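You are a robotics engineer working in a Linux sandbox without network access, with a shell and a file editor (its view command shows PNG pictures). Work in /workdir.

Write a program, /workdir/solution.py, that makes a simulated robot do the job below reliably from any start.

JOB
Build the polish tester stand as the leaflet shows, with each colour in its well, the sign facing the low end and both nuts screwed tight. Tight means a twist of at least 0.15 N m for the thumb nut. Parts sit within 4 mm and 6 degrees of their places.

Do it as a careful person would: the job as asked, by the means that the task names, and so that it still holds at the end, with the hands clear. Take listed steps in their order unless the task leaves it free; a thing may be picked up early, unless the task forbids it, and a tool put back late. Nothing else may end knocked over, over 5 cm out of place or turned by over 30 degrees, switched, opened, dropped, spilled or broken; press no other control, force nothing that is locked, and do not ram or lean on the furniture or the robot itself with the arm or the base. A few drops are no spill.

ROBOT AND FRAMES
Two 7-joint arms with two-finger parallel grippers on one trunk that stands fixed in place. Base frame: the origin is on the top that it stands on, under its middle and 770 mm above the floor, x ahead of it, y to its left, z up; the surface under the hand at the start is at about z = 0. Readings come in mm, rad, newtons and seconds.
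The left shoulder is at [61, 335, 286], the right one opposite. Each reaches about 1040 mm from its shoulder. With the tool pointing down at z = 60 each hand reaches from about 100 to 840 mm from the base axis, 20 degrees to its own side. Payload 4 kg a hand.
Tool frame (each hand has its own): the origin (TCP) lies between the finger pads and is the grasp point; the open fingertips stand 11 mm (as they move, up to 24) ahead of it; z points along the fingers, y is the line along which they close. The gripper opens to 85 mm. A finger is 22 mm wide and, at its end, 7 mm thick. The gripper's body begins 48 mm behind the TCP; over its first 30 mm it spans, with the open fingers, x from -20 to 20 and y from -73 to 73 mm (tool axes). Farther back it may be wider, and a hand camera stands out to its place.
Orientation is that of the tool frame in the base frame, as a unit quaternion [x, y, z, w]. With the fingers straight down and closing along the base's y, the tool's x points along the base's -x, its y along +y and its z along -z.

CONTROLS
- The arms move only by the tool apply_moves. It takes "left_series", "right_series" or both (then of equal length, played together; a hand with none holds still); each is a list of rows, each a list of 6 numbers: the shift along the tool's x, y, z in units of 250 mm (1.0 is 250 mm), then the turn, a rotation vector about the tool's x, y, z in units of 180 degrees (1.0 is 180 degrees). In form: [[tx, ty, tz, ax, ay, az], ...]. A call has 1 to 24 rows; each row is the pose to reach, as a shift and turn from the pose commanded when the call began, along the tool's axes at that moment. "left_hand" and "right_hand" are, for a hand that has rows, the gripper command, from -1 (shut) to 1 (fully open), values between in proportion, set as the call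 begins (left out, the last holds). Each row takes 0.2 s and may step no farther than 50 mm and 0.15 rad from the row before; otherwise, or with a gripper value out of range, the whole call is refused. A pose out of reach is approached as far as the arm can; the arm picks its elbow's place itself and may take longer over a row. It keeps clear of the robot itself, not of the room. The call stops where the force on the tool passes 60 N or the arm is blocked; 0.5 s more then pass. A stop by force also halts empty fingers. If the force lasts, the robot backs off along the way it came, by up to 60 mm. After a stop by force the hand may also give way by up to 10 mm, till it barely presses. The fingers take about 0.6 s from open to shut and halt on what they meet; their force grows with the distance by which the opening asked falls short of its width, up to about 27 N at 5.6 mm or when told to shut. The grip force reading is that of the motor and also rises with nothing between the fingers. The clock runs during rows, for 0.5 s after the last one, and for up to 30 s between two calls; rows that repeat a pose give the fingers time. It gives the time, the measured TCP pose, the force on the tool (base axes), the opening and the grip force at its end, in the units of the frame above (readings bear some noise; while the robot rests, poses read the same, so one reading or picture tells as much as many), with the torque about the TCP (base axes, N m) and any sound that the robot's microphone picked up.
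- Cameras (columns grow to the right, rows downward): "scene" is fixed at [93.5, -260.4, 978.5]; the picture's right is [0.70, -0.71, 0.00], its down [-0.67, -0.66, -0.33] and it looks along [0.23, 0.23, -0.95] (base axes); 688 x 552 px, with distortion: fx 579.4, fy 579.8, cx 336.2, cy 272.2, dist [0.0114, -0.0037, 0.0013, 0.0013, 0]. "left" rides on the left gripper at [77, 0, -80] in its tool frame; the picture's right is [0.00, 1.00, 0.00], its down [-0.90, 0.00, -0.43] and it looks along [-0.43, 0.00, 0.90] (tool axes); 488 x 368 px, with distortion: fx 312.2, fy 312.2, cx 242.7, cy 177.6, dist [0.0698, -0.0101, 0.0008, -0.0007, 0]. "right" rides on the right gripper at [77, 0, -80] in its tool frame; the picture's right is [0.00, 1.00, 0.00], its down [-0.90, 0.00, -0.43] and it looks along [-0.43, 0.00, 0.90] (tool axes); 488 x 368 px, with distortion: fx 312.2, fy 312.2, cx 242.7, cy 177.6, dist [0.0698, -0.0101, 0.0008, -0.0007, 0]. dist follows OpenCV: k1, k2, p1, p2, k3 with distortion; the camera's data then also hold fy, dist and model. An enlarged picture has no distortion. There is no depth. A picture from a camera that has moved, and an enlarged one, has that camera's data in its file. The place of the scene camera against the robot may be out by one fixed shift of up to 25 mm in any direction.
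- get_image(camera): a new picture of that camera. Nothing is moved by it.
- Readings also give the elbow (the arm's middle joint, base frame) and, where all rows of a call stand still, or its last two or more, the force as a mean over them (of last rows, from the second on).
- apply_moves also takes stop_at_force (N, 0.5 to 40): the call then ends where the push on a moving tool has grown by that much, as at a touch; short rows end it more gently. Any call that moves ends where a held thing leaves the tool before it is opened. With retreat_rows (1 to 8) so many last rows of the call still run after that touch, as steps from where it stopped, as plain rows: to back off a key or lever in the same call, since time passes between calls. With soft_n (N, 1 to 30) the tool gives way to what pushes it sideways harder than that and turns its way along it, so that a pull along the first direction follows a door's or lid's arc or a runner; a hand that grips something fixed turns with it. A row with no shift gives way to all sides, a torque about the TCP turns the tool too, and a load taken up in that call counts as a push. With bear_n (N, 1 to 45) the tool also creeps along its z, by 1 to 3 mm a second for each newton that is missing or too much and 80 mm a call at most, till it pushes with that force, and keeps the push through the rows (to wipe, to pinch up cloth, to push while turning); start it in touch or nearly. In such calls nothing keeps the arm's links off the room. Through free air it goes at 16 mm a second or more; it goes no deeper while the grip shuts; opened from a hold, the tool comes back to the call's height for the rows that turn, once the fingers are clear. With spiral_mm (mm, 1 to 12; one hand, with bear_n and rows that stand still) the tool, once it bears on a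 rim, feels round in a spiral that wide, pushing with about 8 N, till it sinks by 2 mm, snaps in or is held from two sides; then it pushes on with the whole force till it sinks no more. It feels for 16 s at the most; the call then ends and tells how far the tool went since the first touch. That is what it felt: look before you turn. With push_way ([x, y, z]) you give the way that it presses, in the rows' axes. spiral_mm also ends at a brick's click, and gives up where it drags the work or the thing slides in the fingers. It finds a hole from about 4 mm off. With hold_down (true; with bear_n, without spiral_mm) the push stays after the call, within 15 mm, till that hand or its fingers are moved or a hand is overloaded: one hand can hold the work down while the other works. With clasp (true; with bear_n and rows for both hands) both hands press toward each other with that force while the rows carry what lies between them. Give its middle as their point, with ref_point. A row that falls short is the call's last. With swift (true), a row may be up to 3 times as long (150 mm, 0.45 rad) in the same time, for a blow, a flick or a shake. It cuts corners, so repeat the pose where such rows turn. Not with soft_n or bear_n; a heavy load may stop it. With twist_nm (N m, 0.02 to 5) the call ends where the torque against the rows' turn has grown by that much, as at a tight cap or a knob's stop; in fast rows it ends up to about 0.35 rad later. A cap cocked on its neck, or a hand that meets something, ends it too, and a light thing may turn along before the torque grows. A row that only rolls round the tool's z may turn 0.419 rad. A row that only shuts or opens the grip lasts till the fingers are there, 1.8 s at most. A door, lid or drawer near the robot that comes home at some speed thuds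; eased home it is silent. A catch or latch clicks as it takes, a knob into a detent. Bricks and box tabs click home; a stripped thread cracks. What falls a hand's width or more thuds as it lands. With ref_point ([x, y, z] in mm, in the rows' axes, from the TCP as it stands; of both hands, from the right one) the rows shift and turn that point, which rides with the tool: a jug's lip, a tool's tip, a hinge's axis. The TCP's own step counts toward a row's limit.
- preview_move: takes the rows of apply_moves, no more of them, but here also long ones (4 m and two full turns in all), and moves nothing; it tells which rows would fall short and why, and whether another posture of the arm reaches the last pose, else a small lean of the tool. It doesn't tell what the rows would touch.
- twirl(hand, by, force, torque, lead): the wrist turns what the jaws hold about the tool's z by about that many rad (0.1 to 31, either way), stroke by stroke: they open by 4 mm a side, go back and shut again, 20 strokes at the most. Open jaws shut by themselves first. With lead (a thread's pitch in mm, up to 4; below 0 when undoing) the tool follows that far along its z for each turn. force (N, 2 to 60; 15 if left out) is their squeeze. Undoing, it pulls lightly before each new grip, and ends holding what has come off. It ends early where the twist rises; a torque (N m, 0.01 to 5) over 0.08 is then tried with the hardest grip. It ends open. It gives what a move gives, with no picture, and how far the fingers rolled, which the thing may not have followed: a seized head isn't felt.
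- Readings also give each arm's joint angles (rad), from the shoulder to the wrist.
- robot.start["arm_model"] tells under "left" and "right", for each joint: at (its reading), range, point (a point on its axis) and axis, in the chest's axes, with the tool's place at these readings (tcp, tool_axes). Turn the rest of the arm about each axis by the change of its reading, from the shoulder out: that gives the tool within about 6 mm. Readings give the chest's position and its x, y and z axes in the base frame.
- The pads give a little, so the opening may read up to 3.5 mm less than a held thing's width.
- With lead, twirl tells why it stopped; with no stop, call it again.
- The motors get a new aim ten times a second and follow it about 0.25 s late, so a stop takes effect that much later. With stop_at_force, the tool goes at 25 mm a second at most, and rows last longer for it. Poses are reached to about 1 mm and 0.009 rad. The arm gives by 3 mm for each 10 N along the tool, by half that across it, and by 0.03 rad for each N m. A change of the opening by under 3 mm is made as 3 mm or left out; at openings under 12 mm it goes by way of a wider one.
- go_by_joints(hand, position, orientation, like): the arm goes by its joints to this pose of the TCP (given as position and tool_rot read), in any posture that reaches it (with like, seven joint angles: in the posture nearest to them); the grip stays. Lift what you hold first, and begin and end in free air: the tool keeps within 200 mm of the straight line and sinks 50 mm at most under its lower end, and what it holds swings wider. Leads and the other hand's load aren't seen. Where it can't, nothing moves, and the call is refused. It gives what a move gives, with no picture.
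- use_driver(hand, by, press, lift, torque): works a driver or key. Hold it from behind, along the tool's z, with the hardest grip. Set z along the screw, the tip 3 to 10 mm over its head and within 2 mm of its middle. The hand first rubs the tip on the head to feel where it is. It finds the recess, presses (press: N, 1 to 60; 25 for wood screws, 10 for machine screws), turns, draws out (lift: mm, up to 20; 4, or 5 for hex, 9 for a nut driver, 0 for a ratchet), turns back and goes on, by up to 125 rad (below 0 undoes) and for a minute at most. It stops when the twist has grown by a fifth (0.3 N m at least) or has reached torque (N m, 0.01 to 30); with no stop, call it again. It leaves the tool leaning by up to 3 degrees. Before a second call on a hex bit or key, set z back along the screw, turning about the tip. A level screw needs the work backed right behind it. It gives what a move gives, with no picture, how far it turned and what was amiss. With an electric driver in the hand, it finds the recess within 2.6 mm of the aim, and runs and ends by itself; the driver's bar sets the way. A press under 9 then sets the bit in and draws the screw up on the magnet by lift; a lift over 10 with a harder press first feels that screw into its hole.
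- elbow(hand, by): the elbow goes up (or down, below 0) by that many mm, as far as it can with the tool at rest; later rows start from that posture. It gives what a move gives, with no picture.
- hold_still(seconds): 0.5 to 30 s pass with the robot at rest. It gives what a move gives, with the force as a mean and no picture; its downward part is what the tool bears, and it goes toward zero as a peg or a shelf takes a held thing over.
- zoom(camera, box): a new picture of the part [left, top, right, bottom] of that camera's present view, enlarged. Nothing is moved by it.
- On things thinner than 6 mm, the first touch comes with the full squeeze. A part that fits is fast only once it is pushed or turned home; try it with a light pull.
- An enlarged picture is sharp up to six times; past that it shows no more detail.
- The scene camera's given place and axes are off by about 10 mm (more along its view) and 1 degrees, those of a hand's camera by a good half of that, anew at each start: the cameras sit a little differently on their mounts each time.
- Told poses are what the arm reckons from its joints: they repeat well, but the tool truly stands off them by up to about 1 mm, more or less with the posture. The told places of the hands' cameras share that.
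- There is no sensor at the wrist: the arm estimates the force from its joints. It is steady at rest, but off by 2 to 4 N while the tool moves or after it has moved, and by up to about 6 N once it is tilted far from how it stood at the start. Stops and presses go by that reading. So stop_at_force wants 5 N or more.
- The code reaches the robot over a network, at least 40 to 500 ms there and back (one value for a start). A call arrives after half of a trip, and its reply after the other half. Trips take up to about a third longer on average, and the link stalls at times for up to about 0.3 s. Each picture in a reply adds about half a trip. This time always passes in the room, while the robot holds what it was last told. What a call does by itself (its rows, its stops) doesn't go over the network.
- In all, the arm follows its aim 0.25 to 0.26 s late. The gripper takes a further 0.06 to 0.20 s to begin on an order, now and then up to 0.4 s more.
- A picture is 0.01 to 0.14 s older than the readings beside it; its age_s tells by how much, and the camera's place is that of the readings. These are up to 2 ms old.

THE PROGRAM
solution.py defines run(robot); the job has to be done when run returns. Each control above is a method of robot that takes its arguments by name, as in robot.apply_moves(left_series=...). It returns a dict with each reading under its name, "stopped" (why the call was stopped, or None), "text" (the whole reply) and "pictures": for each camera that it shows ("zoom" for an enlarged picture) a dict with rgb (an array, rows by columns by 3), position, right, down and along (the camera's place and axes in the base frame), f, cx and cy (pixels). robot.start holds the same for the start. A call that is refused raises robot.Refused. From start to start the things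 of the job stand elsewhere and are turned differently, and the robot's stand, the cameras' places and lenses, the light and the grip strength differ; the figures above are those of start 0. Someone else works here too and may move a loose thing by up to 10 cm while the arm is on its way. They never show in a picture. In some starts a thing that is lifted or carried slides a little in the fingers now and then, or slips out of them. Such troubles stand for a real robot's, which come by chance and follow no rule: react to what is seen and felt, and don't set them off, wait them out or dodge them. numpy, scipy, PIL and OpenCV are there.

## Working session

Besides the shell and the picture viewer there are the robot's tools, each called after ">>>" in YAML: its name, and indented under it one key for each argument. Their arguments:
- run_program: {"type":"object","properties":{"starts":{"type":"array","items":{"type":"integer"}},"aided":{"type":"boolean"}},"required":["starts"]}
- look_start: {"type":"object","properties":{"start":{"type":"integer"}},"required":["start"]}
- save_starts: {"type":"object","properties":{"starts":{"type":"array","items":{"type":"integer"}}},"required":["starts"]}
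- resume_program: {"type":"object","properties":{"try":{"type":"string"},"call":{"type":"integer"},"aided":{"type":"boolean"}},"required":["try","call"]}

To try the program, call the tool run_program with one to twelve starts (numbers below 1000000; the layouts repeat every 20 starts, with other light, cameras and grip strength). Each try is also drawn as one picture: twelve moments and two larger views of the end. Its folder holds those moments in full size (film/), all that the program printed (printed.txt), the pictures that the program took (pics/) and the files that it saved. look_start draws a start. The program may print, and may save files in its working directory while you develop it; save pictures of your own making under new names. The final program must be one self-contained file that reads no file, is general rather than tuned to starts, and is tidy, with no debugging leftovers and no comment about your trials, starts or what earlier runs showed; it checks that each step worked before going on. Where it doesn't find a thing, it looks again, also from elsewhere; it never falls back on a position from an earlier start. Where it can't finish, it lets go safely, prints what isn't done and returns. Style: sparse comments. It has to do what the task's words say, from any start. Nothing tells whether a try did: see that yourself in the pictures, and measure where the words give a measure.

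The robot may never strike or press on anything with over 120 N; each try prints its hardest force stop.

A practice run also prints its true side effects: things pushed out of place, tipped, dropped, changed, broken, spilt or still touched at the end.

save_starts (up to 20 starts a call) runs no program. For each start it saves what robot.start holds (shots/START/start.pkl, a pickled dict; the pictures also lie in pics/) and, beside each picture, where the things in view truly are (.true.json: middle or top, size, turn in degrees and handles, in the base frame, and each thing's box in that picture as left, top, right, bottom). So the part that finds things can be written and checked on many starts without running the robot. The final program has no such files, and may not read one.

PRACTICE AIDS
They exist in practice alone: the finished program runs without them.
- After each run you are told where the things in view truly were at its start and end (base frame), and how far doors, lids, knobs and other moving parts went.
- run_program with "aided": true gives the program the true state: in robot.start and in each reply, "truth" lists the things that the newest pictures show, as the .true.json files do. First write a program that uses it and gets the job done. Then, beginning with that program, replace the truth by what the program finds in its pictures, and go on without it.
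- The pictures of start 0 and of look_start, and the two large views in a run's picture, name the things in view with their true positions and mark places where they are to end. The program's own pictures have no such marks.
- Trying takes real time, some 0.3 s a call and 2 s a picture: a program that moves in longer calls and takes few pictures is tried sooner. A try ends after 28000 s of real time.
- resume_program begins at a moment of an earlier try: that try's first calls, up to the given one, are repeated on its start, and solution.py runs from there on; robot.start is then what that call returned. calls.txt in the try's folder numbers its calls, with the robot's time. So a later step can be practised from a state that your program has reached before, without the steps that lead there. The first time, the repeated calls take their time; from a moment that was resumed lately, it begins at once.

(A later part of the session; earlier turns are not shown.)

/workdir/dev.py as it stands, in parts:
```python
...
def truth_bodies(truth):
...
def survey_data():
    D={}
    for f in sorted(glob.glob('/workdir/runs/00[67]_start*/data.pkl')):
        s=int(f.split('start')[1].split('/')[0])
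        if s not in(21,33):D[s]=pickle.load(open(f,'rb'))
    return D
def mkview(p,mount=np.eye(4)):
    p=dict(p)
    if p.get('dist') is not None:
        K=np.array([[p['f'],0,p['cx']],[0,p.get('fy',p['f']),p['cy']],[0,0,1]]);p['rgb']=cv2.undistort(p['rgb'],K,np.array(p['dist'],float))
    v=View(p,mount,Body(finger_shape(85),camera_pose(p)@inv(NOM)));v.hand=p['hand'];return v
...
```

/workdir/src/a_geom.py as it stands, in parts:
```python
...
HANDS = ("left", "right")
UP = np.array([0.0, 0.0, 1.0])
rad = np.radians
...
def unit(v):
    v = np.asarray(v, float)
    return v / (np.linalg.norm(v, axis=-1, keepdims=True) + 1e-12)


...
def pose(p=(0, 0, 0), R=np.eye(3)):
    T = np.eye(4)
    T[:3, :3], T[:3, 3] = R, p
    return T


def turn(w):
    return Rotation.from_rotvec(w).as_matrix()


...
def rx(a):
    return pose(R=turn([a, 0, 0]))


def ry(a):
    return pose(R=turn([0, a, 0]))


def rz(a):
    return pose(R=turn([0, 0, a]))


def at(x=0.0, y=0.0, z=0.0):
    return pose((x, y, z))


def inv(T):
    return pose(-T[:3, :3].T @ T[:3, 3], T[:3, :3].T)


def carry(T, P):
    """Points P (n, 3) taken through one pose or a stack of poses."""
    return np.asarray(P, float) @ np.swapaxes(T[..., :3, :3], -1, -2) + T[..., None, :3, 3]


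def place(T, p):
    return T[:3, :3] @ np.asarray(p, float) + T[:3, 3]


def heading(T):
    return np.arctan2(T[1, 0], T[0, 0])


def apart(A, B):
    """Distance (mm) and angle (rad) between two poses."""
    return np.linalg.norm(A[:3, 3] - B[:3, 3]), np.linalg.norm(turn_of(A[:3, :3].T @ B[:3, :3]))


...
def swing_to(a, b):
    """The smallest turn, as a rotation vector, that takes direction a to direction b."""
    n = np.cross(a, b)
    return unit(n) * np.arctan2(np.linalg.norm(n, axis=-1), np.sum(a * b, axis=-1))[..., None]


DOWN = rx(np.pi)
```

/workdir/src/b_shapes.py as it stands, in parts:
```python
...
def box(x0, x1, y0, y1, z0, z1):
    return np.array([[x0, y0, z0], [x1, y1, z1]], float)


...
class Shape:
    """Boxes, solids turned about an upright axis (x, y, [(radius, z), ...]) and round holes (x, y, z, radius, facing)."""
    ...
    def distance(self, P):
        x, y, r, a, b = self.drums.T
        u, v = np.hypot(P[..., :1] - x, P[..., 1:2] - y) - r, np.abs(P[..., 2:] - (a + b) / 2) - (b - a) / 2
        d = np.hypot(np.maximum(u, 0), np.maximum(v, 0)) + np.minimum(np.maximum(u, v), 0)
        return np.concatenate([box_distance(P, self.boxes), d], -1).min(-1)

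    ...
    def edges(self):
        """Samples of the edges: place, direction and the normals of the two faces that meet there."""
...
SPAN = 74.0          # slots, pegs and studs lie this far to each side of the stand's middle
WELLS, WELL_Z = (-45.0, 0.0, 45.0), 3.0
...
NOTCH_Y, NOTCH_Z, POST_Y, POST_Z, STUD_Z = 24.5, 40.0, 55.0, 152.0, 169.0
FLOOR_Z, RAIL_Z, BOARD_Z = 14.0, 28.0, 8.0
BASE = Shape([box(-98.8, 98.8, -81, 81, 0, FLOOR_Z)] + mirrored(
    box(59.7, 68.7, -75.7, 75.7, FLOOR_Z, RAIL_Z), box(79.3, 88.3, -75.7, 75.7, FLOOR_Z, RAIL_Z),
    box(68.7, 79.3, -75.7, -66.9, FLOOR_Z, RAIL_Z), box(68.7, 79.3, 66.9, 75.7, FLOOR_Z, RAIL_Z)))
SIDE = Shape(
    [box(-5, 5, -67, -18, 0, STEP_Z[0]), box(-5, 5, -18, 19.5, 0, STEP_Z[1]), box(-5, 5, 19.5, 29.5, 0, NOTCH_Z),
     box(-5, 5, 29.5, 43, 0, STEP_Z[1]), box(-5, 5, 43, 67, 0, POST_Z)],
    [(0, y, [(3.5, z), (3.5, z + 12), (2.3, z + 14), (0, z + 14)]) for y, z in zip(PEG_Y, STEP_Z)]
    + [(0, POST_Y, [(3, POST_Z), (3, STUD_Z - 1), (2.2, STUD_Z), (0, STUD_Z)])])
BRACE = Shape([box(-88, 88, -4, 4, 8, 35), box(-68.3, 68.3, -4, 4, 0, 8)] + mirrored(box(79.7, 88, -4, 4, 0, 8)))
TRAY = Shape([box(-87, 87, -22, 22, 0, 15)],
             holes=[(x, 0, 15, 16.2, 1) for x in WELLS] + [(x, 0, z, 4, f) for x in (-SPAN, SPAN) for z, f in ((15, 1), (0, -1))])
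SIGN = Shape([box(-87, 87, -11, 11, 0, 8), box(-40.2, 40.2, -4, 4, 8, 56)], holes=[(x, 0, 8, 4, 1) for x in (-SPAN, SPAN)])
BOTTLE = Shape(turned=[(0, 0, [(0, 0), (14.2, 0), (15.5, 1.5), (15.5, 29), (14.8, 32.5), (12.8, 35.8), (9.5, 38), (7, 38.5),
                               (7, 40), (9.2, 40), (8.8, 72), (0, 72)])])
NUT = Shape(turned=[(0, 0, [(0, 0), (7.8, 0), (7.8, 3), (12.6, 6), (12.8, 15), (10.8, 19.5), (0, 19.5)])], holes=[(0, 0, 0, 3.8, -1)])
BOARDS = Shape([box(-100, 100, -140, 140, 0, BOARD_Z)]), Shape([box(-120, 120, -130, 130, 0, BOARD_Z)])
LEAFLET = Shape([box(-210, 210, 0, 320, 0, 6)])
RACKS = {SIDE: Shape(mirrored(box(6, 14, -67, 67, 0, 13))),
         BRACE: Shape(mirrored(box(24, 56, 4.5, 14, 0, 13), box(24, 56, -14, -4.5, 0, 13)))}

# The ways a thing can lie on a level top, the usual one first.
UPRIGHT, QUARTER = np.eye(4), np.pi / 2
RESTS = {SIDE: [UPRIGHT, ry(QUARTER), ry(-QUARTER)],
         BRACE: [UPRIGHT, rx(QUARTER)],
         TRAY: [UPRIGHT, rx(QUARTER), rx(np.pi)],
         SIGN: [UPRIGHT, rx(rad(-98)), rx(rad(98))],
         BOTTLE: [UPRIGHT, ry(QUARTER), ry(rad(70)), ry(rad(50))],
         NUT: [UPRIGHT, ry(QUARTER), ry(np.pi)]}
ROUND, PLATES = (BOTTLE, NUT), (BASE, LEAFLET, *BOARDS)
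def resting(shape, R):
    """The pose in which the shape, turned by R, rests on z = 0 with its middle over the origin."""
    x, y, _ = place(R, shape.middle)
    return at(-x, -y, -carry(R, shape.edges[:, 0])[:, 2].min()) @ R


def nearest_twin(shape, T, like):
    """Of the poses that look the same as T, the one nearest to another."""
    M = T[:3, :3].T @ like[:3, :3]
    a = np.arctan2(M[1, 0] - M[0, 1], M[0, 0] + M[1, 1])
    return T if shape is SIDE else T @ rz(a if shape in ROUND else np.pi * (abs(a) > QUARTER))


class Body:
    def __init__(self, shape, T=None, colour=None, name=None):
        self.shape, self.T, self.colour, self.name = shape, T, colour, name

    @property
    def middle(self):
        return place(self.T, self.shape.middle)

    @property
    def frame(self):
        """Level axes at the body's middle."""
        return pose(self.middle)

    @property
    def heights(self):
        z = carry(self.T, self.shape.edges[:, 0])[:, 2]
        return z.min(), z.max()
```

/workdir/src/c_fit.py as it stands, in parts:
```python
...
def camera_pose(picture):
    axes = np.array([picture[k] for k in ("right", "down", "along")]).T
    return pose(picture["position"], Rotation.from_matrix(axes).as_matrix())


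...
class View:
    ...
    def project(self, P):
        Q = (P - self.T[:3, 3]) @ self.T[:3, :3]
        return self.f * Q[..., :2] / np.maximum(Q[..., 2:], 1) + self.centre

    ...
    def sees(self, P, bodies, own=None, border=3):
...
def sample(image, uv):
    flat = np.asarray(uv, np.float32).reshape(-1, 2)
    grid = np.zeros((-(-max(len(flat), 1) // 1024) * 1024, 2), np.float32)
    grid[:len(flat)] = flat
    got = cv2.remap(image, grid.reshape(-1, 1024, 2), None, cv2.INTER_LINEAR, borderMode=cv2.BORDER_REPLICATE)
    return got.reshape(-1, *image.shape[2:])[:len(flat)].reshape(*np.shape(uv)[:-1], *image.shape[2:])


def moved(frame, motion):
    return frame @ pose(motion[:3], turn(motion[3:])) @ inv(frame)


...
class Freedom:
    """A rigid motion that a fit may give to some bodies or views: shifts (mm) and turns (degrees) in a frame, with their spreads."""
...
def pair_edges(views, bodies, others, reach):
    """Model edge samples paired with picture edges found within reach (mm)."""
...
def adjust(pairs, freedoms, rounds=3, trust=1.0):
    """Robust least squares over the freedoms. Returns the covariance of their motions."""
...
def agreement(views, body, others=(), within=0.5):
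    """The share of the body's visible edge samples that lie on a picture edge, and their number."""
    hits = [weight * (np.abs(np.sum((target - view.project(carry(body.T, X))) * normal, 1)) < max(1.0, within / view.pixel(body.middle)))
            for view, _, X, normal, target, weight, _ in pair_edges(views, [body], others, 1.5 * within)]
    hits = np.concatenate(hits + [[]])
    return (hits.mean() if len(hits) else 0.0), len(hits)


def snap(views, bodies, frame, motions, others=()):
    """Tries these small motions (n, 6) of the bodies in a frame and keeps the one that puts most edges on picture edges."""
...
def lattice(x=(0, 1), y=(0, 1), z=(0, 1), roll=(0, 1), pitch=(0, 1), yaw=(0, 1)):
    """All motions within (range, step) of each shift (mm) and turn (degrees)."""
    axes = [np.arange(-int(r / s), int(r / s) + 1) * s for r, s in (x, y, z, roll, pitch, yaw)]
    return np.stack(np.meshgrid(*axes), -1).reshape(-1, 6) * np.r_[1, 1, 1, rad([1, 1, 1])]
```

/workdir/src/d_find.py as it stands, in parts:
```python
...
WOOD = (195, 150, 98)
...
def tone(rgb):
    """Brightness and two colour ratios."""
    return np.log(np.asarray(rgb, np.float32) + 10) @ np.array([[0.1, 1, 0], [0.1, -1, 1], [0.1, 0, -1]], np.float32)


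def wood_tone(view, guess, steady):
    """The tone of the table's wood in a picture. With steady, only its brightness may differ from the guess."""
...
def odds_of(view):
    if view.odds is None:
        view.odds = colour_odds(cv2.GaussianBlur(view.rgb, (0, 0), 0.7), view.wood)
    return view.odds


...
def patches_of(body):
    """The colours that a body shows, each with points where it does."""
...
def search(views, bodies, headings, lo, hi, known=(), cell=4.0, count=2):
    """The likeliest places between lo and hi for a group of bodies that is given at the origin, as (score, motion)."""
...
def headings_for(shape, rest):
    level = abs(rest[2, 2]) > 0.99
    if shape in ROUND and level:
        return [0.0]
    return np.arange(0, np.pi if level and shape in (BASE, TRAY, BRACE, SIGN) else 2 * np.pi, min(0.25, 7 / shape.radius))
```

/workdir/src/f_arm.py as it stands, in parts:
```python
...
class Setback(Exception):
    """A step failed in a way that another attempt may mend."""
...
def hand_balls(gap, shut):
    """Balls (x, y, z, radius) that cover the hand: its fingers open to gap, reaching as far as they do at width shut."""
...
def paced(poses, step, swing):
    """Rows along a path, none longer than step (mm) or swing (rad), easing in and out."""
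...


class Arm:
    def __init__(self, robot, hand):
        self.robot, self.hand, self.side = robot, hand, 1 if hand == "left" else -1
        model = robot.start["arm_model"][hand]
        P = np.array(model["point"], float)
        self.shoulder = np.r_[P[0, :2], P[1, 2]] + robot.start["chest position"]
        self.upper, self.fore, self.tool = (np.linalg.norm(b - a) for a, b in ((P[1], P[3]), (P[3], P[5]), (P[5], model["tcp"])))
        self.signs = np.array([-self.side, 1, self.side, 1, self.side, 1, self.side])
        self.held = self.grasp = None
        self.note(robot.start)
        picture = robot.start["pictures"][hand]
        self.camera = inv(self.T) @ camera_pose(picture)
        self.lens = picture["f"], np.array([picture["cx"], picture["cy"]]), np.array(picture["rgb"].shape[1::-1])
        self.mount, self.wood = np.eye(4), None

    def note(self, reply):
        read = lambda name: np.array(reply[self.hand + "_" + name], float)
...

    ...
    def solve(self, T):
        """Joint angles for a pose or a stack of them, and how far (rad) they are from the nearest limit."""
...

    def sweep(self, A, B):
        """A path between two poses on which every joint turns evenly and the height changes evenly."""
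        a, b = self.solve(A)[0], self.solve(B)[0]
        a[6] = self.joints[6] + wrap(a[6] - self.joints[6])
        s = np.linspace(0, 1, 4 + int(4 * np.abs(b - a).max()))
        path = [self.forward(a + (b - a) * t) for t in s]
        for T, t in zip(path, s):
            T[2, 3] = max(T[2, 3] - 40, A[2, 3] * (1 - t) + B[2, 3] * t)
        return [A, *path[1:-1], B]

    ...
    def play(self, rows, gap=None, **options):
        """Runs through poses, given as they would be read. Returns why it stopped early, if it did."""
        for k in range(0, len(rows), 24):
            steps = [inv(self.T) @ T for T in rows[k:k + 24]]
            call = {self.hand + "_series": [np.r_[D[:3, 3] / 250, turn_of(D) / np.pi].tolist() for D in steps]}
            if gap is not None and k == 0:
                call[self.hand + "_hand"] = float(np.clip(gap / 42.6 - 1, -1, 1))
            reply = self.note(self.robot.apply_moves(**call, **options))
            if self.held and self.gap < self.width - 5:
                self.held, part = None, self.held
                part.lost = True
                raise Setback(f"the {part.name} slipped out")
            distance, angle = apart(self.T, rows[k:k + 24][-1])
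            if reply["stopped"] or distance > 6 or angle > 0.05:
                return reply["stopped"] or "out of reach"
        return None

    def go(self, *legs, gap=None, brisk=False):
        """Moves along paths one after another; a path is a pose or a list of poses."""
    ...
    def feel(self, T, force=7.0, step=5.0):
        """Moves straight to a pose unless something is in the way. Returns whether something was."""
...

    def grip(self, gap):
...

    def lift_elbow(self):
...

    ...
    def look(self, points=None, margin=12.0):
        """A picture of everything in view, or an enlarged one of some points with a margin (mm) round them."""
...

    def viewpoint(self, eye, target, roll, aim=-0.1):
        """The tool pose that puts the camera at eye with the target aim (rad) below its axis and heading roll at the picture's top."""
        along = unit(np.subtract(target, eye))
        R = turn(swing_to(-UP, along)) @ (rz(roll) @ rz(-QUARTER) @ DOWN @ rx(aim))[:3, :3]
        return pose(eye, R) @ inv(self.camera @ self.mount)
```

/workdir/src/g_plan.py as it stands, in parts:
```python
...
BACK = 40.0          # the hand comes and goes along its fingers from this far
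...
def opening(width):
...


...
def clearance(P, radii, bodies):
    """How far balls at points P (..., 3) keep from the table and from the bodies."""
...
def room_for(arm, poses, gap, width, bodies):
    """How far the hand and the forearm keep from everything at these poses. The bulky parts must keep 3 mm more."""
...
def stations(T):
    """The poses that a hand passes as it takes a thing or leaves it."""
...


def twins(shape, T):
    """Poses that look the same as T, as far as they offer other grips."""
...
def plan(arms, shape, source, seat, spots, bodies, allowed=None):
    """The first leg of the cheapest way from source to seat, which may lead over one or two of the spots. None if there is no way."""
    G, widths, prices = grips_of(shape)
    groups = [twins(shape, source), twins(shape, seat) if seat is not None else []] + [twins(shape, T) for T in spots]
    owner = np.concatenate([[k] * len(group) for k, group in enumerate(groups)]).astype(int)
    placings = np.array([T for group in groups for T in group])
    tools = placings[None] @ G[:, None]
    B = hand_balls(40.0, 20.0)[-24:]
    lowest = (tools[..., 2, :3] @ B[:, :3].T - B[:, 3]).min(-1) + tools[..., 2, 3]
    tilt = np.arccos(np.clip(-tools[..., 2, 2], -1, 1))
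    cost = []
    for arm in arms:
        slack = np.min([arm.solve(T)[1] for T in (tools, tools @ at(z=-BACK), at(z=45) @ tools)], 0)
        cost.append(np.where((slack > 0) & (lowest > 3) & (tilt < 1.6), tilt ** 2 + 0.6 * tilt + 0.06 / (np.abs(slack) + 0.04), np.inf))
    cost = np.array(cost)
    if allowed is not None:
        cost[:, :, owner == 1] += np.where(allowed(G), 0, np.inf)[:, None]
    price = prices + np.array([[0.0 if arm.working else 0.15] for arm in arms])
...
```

View /workdir/tmp/a.png

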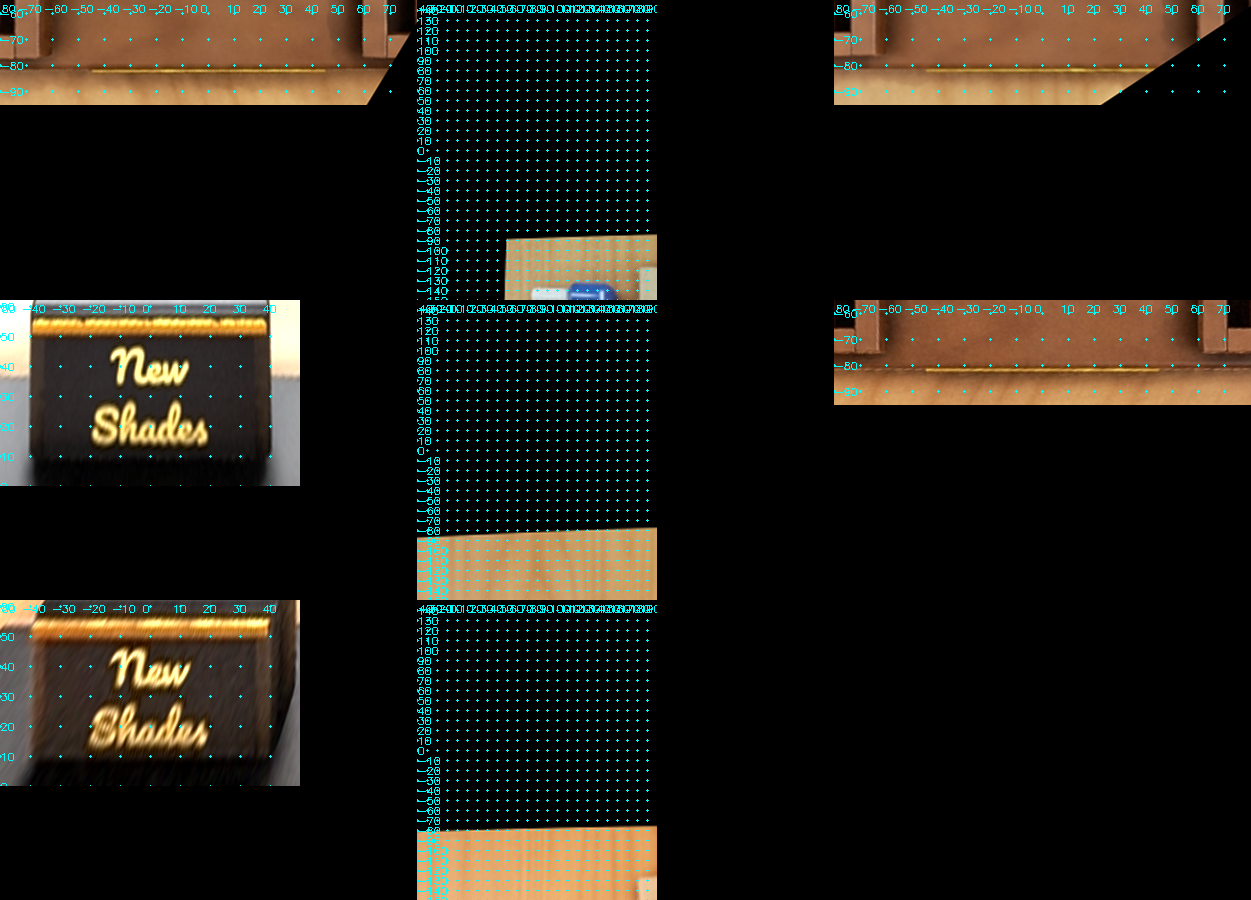

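```bash
cd /workdir; python3 - <<'E'
import re
s=open('src/b_shapes.py').read()
s=s.replace('''class Body:
    def __init__(self, shape, T=None, colour=None, name=None):
        self.shape, self.T, self.colour, self.name = shape, T, colour, name
''','''class Body:
    """A shape at pose T, which is None while its place isn't known. A part's slot is where it belongs in the base's frame."""

    def __init__(self, shape, T=None, colour=None, name=None):
        self.shape, self.T, self.colour, self.name = shape, T, colour, name
        self.slot, self.mates, self.last = UPRIGHT, [], None
''')
s=s.replace('''    @property
    def heights(self):
        z = carry(self.T, self.shape.edges[:, 0])[:, 2]
        return z.min(), z.max()''','''    @property
    def points(self):
        return carry(self.T, self.shape.edges[:, 0])

    @property
    def heights(self):
        z = self.points[:, 2]
        return z.min(), z.max()

    def forget(self):
        self.last, self.T = self.middle, None''')
s=s.replace('''# The ways a thing can lie''','''SHOULDER_POST = Shape(turned=[(0, 0, [(0, 0), (52, 0), (52, 350), (0, 350)])])
MAST = Shape([box(-100, 95, -60, 60, 0, 70), box(-45, 45, -45, 45, 0, 1000)])
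FURNITURE, WALL = Shape([box(0, 900, 0, 400, 0, 345)]), Shape([box(-900, 900, 0, 300, 0, 1000)])

# The ways a thing can lie''')
open('src/b_shapes.py','w').write(s)

s=open('src/d_find.py').read()
s+='''

def presence(view, body, others):
    """How much of its colour a body shows where it is thought to be. None if too little of it is in view."""
    colour, P = patches_of(body)[0]
    seen = view.sees(P, others, border=8)
    return float(sample(odds_of(view)[colour], view.project(P[seen])).mean()) if seen.mean() > 0.45 else None


def sheet(view, T, us, vs):
    """The picture's colours on a grid in the plane z = 0 of a frame, a row for each v."""
    P = carry(T, np.stack([*np.meshgrid(us, vs), np.zeros((len(vs), len(us)))], -1))
    return sample(view.rgb.astype(np.float32), view.project(P)), P


def gold_strip(view, T):
    """How much yellower the middle of the base's -y edge is than the rest of that edge."""
    us = np.arange(-76, 77, 2.0)
    rgb, P = sheet(view, T @ at(z=FLOOR_Z - 1), us, np.arange(-86, -78, 0.5))
    seen = view.sees(P[8], [])
    yellow = np.log((rgb[..., 1] + 10) / (rgb[..., 2] + 10))
    middle, ends = seen & (abs(us) < 41), seen & (abs(us) > 50)
    if middle.sum() < 20 or ends.sum() < 8:
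        return 0.0
    return float((np.median(yellow[:, middle], 1) - np.median(yellow[:, ends], 1)).max())


def lettering(view, T):
    """How much the middle of the sign's -y face stands out from its margins."""
    us = np.arange(-35, 35.1, 0.5)
    rgb, _ = sheet(view, T @ at(y=-4) @ rx(QUARTER), us, np.arange(15, 46, 0.5))
    warm = rgb[..., 0] + rgb[..., 1] - 1.5 * rgb[..., 2]
    return float(np.percentile(warm[:, abs(us) < 17], 88) - np.percentile(warm[:, abs(us) > 25], 70))
'''
open('src/d_find.py','w').write(s)
E
cat > src/e_scene.py <<'E'


# ---------------------------------------------------------------- what stands where

COLOURS = (("red", "orange", "yellow"), ("green", "blue", "purple"))     # front and back row, left to right from the gold strip
TABLE_LO, TABLE_HI = np.array([40.0, -640.0]), np.array([700.0, 620.0])


def sight_base(view, like):
    """The base as one picture alone shows it near a pose, or None."""
    near = like[:2, 3]
    _, T = search([view], [Body(BASE, UPRIGHT, "brown")], heading(like) + rad(np.arange(-12, 13, 2.0)), near - 45, near + 45, count=1)[0]
    base = Body(BASE, T)
    toward = pose(base.middle, turn(swing_to(UP, unit(view.T[:3, 3] - base.middle))))
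    snap([view], [base], toward, lattice((14, 1.4), (14, 1.4), (32, 4), yaw=(3, 1.5)))
    snap([view], [base], toward, lattice((3, 0.75), (3, 0.75), (9, 3), yaw=(2, 0.5)))
    fit([view], [base], [Freedom([base], base.T, 10, 2)])
    share, count = agreement([view], base)
    return base if share > 0.5 and count > 300 else None


class Scene:
    def __init__(self):
        self.base = Body(BASE, None, "brown", "base")
        self.leaflet = Body(LEAFLET, None, "white", "leaflet")
        self.boards = [Body(shape, None, "board", "board") for shape in BOARDS]
        self.parts = [Body(TRAY, None, "pink", "tray") for _ in range(2)] + [Body(SIGN, None, "black", "sign")]
        self.parts += [Body(BOTTLE, None, c, c + " tester") for row in COLOURS for c in row]
        self.parts += [Body(SIDE, None, "white", "side") for _ in range(2)] + [Body(BRACE, None, "white", "brace")]
        self.parts += [Body(NUT, None, "gold", "nut") for _ in range(2)]
        self.stand, self.racks = [self.base], []

    def of(self, shape):
        return [p for p in self.parts if p.shape is shape]

    def known(self, *but):
        """The things above board height whose places are known."""
        return [b for b in [self.base, self.leaflet, *self.parts] if b.T is not None and b not in but]

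    def fixtures(self):
        """What the hands must keep away from at any height: the robot's posts and whatever borders the work place."""
        out = [Body(MAST, UPRIGHT), Body(SHOULDER_POST, at(60, 330)), Body(SHOULDER_POST, at(60, -330))]
        if all(b.T is not None for b in self.boards):
            y = np.concatenate([b.points[:, 1] for b in self.boards])
            out += [Body(FURNITURE, at(y=y.max() + 140)), Body(FURNITURE, at(y=y.min() - 540))]
        if self.leaflet.T is not None:
            top = place(self.leaflet.T, (0, 320, 0))
            out += [self.leaflet, Body(WALL, at(top[0] + 10, top[1]) @ rz(-QUARTER))]
        return out

    def obstacles(self, *but):
        return self.known(self.leaflet, *but) + self.racks + [b for b in self.boards if b.T is not None] + self.fixtures()

    def ground(self, p):
        """The height of the top under point p."""
        on_board = any(b.T is not None and b.shape.distance(place(inv(b.T), [p[0], p[1], 4])) < -1 for b in self.boards)
        return BOARD_Z if on_board else 0.0

    # ---- loose things

    def settle(self, body, views, others):
        """Fits a body that lies about where it is thought to. Returns how well its edges agree."""
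        level, slack = body.T[2, 2] > 0.95, 6 + body.shape.radius / 6
        if body.shape is SIDE and level:
            snap(views, [body], body.T, lattice((7, 1), (7, 1.4), pitch=(10, 1), yaw=(2, 2)), others)
            freedom = Freedom([body], body.T.copy(), (4, 4, 0.7), (0.5, 3, 3))
        else:
            spin = (0, 1) if abs(body.T[2, 2]) > 0.95 and body.shape in ROUND else (min(12, 450 / body.shape.radius), 70 / body.shape.radius)
            snap(views, [body], body.frame, lattice((slack, 1), (slack, 1), yaw=spin), others)
            freedom = Freedom([body], body.frame, (4, 4, 0.7 if level else 2.5), (1, 1, 4) if level else 5)
        fit(views, [body], [freedom], others, (2, 1, 0.5))
        share, count = agreement(views, body, others)
        return share * count / (count + 10)

    def locate(self, body, views, lo=TABLE_LO, hi=TABLE_HI):
        """Looks for a body between lo and hi and sets its pose if it is there."""
        shape, found, sure = body.shape, [], 0.33
        others = self.known(body, self.leaflet)
        hiding = self.known(body) if body.colour == "white" else [b for b in others if b is not self.base]
        for k, rest in enumerate([UPRIGHT] if shape is NUT else RESTS[shape]):
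            T = resting(shape, rest)
            trial = Body(shape, at(z=BOARD_Z / 2) @ T, body.colour)
            found += [(score * (0.85 if k else 1), motion @ T)
                      for score, motion in search(views, [trial], headings_for(shape, T), lo, hi, hiding, count=3)]
        found = sorted((f for f in found if self.is_possible(place(f[1], shape.middle))), key=lambda f: -f[0])
        for score, T in found[:5]:
            if score > max(0.7 * found[0][0], 0.15):
                trial = Body(shape, at(z=self.ground(place(T, shape.middle))) @ T)
                merit = np.sqrt(score * self.settle(trial, views, others))
                if merit > sure:
                    body.T, sure = trial.T, merit

    def is_possible(self, p):
        """Whether a loose thing can have its middle at p: not behind the leaflet, nor inside the base or a post."""
        if self.leaflet.T is not None:
            x, _, z = place(inv(self.leaflet.T), p)
            if z < 5 and abs(x) < 260:
                return False
        return all(b.shape.distance(place(inv(b.T), p)) > 0 for b in [self.base, *self.fixtures()[:3]])

    def study(self, part, views):
        """Tries the ways in which a part may rest where it was seen. The last picture is a close one. Returns how well it agrees."""
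        shape, others, eye = part.shape, self.known(part, self.leaflet), views[0].T[:3, 3]
        poses = [part.T]
        if shape is NUT:
            poses += [at(*part.middle[:2]) @ rz(a) @ resting(NUT, rest) for rest in RESTS[NUT]
                      for a in (rad(np.arange(0, 360, 20)) if abs(rest[2, 2]) < 0.5 else [0])]
        trials = []
        for T in poses:
            trial = Body(shape, T)
            for level in (0, BOARD_Z):
                ray = part.middle - eye
                height = trial.middle[2] - trial.heights[0] + level
                shifted = Body(shape, at(*(eye + ray * (height - eye[2]) / ray[2] - trial.middle)) @ T)
                odd = level != self.ground(shifted.middle)
                trials.append((self.settle(shifted, views, others) * (0.85 if odd else 1), shifted))
        best = max(trials, key=lambda t: t[0])[1]
        fit(views[-1:], [best], [Freedom([best], best.frame, (2, 2, 0.7), (1, 1, 2))], others, (1.5, 0.8, 0.5))
        part.T = best.T
        return agreement(views[-1:], best, others)[0]

    def locate_group(self, members, views, headings, lo=TABLE_LO, hi=TABLE_HI):
        """Looks for bodies that stand in a fixed way to each other, given as (body, pose in the group). Tells if they were found."""
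        others, sure = self.known(*(b for b, _ in members)), 0.25
        group = [Body(b.shape, T, b.colour) for b, T in members]
        for score, motion in search(views, group, headings, lo, hi, others, 5.0, 3):
            trial = [Body(b.shape, motion @ b.T) for b in group]
            snap(views, trial, trial[0].frame, lattice((14, 1.4), (14, 1.4), yaw=(3, 0.75)), others)
            fit(views, trial, [Freedom(trial, trial[0].frame, (4, 4, 0.7), (0.2, 0.2, 3))], others, (2, 1))
            merit = np.sqrt(max(score, 0) * np.mean([agreement(views, b, others + trial, 1.0)[0] for b in trial]))
            if merit > sure:
                sure = merit
                for (body, _), found in zip(members, trial):
                    body.T = found.T
        return sure > 0.25

    def find_all(self, views):
        """Finds whatever has no place yet."""
        if self.leaflet.T is None:
            self.locate_group([(self.leaflet, resting(LEAFLET, rx(rad(55))))], views, rad(np.arange(-120, -59, 2.0)), (500, -400), (850, 400))
        for board, shape, places in zip(self.boards, (BRACE, SIDE), ([(0, 34)], [(40, 40), (95, 40)])):
            racked = [(part, at(*xy, BOARD_Z)) for part, xy in zip(self.of(shape), places)]
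            if board.T is None and self.locate_group([(board, UPRIGHT), *racked], views, rad(np.arange(0, 360, 4.0))):
                self.racks += [Body(RACKS[shape], board.T @ T) for _, T in racked]
        for part in self.parts:
            if part.T is None:
                self.locate(part, views)

    def update(self, view, held=None):
        """Looks again for each loose part in view that isn't where it was."""
        for part in self.parts:
            if part.T is not None and part not in (held, *self.stand):
                shown = presence(view, part, self.known(part, self.leaflet))
                if shown is not None and shown < 0.12:
                    part.forget()
        for part in self.parts:
            if part.T is None and part.last is not None:
                self.locate(part, [view], part.last[:2] - 140, part.last[:2] + 140)

    def spots_for(self, part, count=5):
        """Poses in which a part could be left on a free piece of a board."""
        grid = [place(b.T, (x, y, BOARD_Z)) for b in self.boards if b.T is not None
                for x in np.arange(*b.shape.boxes[0, :, 0] + (25, -24), 15) for y in np.arange(*b.shape.boxes[0, :, 1] + (25, -24), 15)]
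        P, things = np.array(grid), self.known(part) + self.racks + self.fixtures()
        room = np.min([b.shape.distance(carry(inv(b.T), P + 6 * UP)) for b in things], 0)
        merit = np.minimum(room, 90) - 0.05 * np.linalg.norm(P - self.base.middle, axis=1)
        spots = []
        for _ in range(count):
            p = P[merit.argmax()]
            merit[np.linalg.norm(P - p, axis=1) < 90] -= 200
            for rest in RESTS[part.shape][:2 if part.shape in (NUT, TRAY) else 1]:
                for a in [0] if part.shape in ROUND and rest is UPRIGHT else rad(np.arange(0, 360, 30)):
                    T = at(*p) @ rz(a) @ resting(part.shape, rest)
                    if clearance(carry(at(z=30) @ T, part.shape.skin), 25, things) > 0 and clearance(carry(T, part.shape.skin), 0, things) > 8:
                        spots.append(T)
        return spots

    # ---- the stand

    def set_stand(self):
        """Sets the base level on the table and each fitted part in its slot."""
        T = at(*self.base.T[:2, 3]) @ rz(heading(self.base.T))
        for body in self.stand:
            body.T = T @ body.slot

    def fit_stand(self, views, slack):
        """Fits the stand, each part of it with a little play. Returns how well the edges agree, or None if few are in view."""
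        others = self.known(self.leaflet, *self.stand)
        self.set_stand()
        snap(views, self.stand, self.base.frame, lattice((slack, slack / 10), (slack, slack / 10), yaw=(slack / 3, slack / 12)), others)
        play = [Freedom([b], b.T, (0.4, 0.4, 0.15), (0.1, 0.5 if b.shape is SIDE else 0.1, 0.2)) for b in self.stand[1:]]
        fit(views, self.stand, [Freedom(self.stand, self.base.frame, (3, 3, 0.8), (0.15, 0.15, 1.5)), *play], others, (2, 1, 0.6, 0.5))
        shares, counts = np.array([agreement(views, b, others + self.stand) for b in self.stand]).T
        return shares @ counts / counts.sum() if counts.sum() > 80 else None

    def follow_stand(self, view):
        """Finds the stand again in a wide picture, also if it has been moved. Tells if that worked."""
        before = self.base.T
        for _ in range(2):
            shown = self.fit_stand([view], 9.0)
            colour = presence(view, self.base, self.known(self.leaflet, *self.stand))
            if shown is not None and shown > 0.42 and (colour is None or colour > 0.2):
                return True
            near, headings = before[:2, 3], heading(before) + rad(np.arange(-60, 61, 3.0))
            self.locate_group([(b, b.slot) for b in self.stand], [view], headings, near - 140, near + 140)
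        self.base.T = before
        self.set_stand()
        return False

    def seat(self, part):
        """Where a part belongs, going by the bodies that take it."""
        T = self.base.T @ part.slot
        offsets = [place(inv(T) @ mate.T @ inv(mate.slot) @ part.slot, p) - p for mate, p in part.mates]
        if not offsets:
            return T
        swing = (offsets[-1][1] - offsets[0][1]) / (2 * SPAN)
        return T @ at(*np.mean(offsets, 0)[:2]) @ rz(swing)
E
python3 - <<'E'
s=open('/workdir/src/f_arm.py').read()
s=s.replace('''        self.held = self.grasp = None
''','''        self.held = self.grasp = self.leg = None
        self.working = True
''')
s=s.replace('''        self.camera = inv(self.T) @ camera_pose(picture)
''','''        self.camera = inv(self.T) @ camera_pose(picture)
''')
s=s.replace('''            if self.held and self.gap < self.width - 5:
                self.held, part = None, self.held
                part.lost = True
                raise Setback(f"the {part.name} slipped out")
''','''            if self.held and self.gap < self.leg.width - 5:
                self.held.forget()
                self.held = None
                raise Setback("it slipped out of the fingers")
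''')
s=s.replace('''    def sweep(self, A, B):''','''    def lowest(self, T):
        """The height of the lowest point of the hand and what it holds, at a pose or a stack of them."""
        B = hand_balls(60.0, 0.0)
        if self.held:
            B = np.r_[B, np.pad(carry(self.grasp, self.held.shape.edges[::3, 0]), ((0, 0), (0, 1)))]
        return (T[..., 2, :3] @ B[:, :3].T - B[:, 3]).min(-1) + T[..., 2, 3]

    def sweep(self, A, B):''')
i=s.index('    def viewpoint')
s=s[:i].rstrip()+'\n'
open('/workdir/src/f_arm.py','w').write(s)
s=open('/workdir/src/g_plan.py').read()
s=s.replace("B = hand_balls(40.0, 20.0)[-24:]\n","B = hand_balls(40.0, 20.0)\n    B = B[B[:, 3] > 10]\n")
open('/workdir/src/g_plan.py','w').write(s)
E
cat > src/h_job.py <<'E'


# ---------------------------------------------------------------- the job

# How far above its seat a part meets what takes it.
ENTRY = {SIDE: 14.0, BRACE: 36.0, TRAY: 14.0, BOTTLE: 12.0, SIGN: 17.0, NUT: 9.0}
PITCH, TIGHT = 1.0, 0.25
GLANCES = np.array([rz(roll) @ DOWN @ ry(pitch) @ rx(lean) for roll in rad(np.arange(0, 360, 15))
                    for pitch in rad(np.arange(-3, 4) * 12.7) for lean in rad(np.arange(-3, 4) * 12.7)])


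class Unfinished(Exception):
    """The job can't go on."""


class Job:
    def __init__(self, robot):
        self.robot, self.scene = robot, Scene()
        self.arms = [Arm(robot, hand) for hand in HANDS]

    # ---- getting about

    def ceiling(self, arm):
        """The height above which a hand may travel."""
        return 32 + max([FLOOR_Z + STUD_Z] + [b.heights[1] for b in self.scene.known(self.scene.leaflet, arm.held)])

    def is_open_air(self, arm, T):
        fixtures = self.scene.fixtures()
        load = clearance(carry(T @ arm.grasp, arm.held.shape.skin), 12, fixtures) if arm.held else 60
        return min(room_for(arm, [T], 85.0, 0.0, fixtures), load) > 10

    def aloft(self, arm, T):
        """A pose near T, with the same turn, that is above everything and within reach."""
        T = at(z=max(0, self.ceiling(arm) - arm.lowest(T))) @ T
        out = unit((T[:3, 3] - arm.tool * T[:3, 2] - arm.shoulder) * (1, 1, 0))
        shifts = sorted(((r, z) for r in range(-210, 211, 15) for z in range(0, 181, 30)), key=lambda s: np.hypot(*s))
        poses = np.array([at(*(r * out + z * UP)) @ T for r, z in shifts])
        slack = arm.solve(poses)[1]
        return next((P for P in poses[slack > min(0.02, slack.max() - 0.01)] if self.is_open_air(arm, P)), T)

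    def column(self, arm, T):
        """The way up from pose T."""
        top = self.aloft(arm, T)
        return [T, at(z=min(90, 0.6 * (top[2, 3] - T[2, 3]))) @ T, top]

    def travel(self, arm, goal, gap=None):
        """Goes up, across above everything and down to a pose. The other arm gets out of the way first."""
        for other in self.arms:
            if other is not arm and other.working:
                self.park(other)
        arm.working = True
        self.cross(arm, goal, gap)

    def cross(self, arm, goal, gap=None):
        up, down = self.column(arm, arm.T), self.column(arm, goal)[::-1]
        if abs(arm.joints[2]) > 0.7:
            arm.go(up)
            arm.lift_elbow()
            up = [up[-1]]
        across = [self.aloft(arm, T) for T in arm.sweep(up[-1], down[0])]
        if down[0][2, 3] > goal[2, 3] + 20:
            arm.go(up, across, down, gap=gap)
        else:
            arm.go(up, across + [goal], gap=gap, brisk=up[0][2, 3] > up[-1][2, 3] - 20)

    def park(self, arm):
        swing = arm.side * 0.8
        spot = at(*arm.shoulder[:2], 450) @ rz(swing) @ at(x=335)
        poses = np.array([spot @ rz(a) @ DOWN for a in rad(np.arange(0, 360, 15))])
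        twist = arm.solve(poses)[0][:, 6]
        self.cross(arm, poses[np.argmin(np.abs(twist - np.clip(arm.joints[6], -2, 2)))])
        arm.working = False

    def vantage(self, arm, target, distance, along=None, twist=None, aim=-0.2):
        """A pose from which the camera has the target in view, looking along a direction if one is given, or None."""
        eye = arm.camera @ arm.mount
        poses, rays = GLANCES.copy(), GLANCES[:, :3, :3] @ eye[:3, :3] @ unit([0, aim, 1])
        poses[:, :3, 3] = target - distance * rays - poses[:, :3, :3] @ eye[:3, 3]
        farther = np.maximum(0, self.ceiling(arm) - arm.lowest(poses)) / np.maximum(-rays[:, 2], 0.1)
        poses[:, :3, 3] -= farther[:, None] * rays
        joints, slack = arm.solve(poses)
        cost = farther / 400 + 0.3 * np.abs(joints[:, 6] - (arm.joints[6] if twist is None else twist)) + 0.03 / (np.abs(slack) + 0.01)
        cost += 1.5 * np.arccos(np.clip(-poses[:, 2, 2], -1, 1)) if along is None else 4 * np.linalg.norm(rays - unit(along), axis=1)
        return next((poses[k] for k in np.argsort(cost) if slack[k] > 0.04 and self.is_open_air(arm, poses[k])), None)

    def nearer(self, p):
        """The arm that reaches a point with more ease."""
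        return min(self.arms, key=lambda arm: abs(np.linalg.norm((p - arm.shoulder)[:2]) - 400) - 60 * arm.working)

    def behold(self, arm, target, distance, points=None, **wishes):
        """Goes to where a target can be seen from and takes a picture."""
        T = self.vantage(arm, np.asarray(target, float), distance, **wishes)
        if T is None:
            raise Setback("there is nowhere to look at it from")
        self.travel(arm, T)
        return arm.look(points, 30.0)

    # ---- finding things

    def survey(self):
        scene, wide = self.scene, []
        for arm in self.arms:
            arm.working = False
        for arm in self.arms[::-1]:
            wide.append(self.behold(arm, (310, 265 * arm.side - 35, 0), 540, along=-UP, twist=0, aim=0))
            arm.working = False
        for arm in self.arms:
            arm.working = True
        for _ in range(3):
            scene.base.T = search(wide, [Body(BASE, UPRIGHT, "brown")], headings_for(BASE, UPRIGHT), (100, -300), (520, 300), count=1)[0][1]
            x, y, _ = scene.base.middle
            close = []
            for arm in self.arms:
                wide.append(self.behold(arm, (330, y + 260 * arm.side - 30, 0), 540, along=-UP, twist=arm.side * QUARTER, aim=0))
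                for twist in arm.side * np.array([QUARTER, 0, -QUARTER]):
                    close.append(self.behold(arm, (x, y, FLOOR_Z), 335, scene.base.points, along=-UP, twist=twist, aim=-0.05))
            wide.append(self.behold(arm, (x + 170, y - 40, 0), 520, along=(0.25, 0.1, -1), twist=0, aim=0))
            if self.calibrate(wide, close):
                break
        else:
            raise Unfinished("the base or its gold strip wasn't found")
        scene.find_all(wide)
        for y in (-330, 330, 0):
            if any(b.T is None for b in [scene.leaflet, *scene.boards, *scene.parts]):
                arm = self.nearer(np.array([400, y, 0]))
                wide.append(self.behold(arm, (340, y, 0), 560, along=-UP, twist=-arm.side * QUARTER, aim=0))
                scene.find_all(wide)

    def calibrate(self, wide, close):
        """Finds how the cameras sit on the hands, and which way the base faces. Tells if that worked."""
        base, pairs = self.scene.base, []
        for view in wide + close:
            seen = sight_base(view, base.T)
            pairs += [(view, base, *pair[2:]) for pair in pair_edges([view], [seen], [], 0.5)] if seen else []
        used = [[pair[0] for pair in pairs if pair[0].arm is arm] for arm in self.arms]
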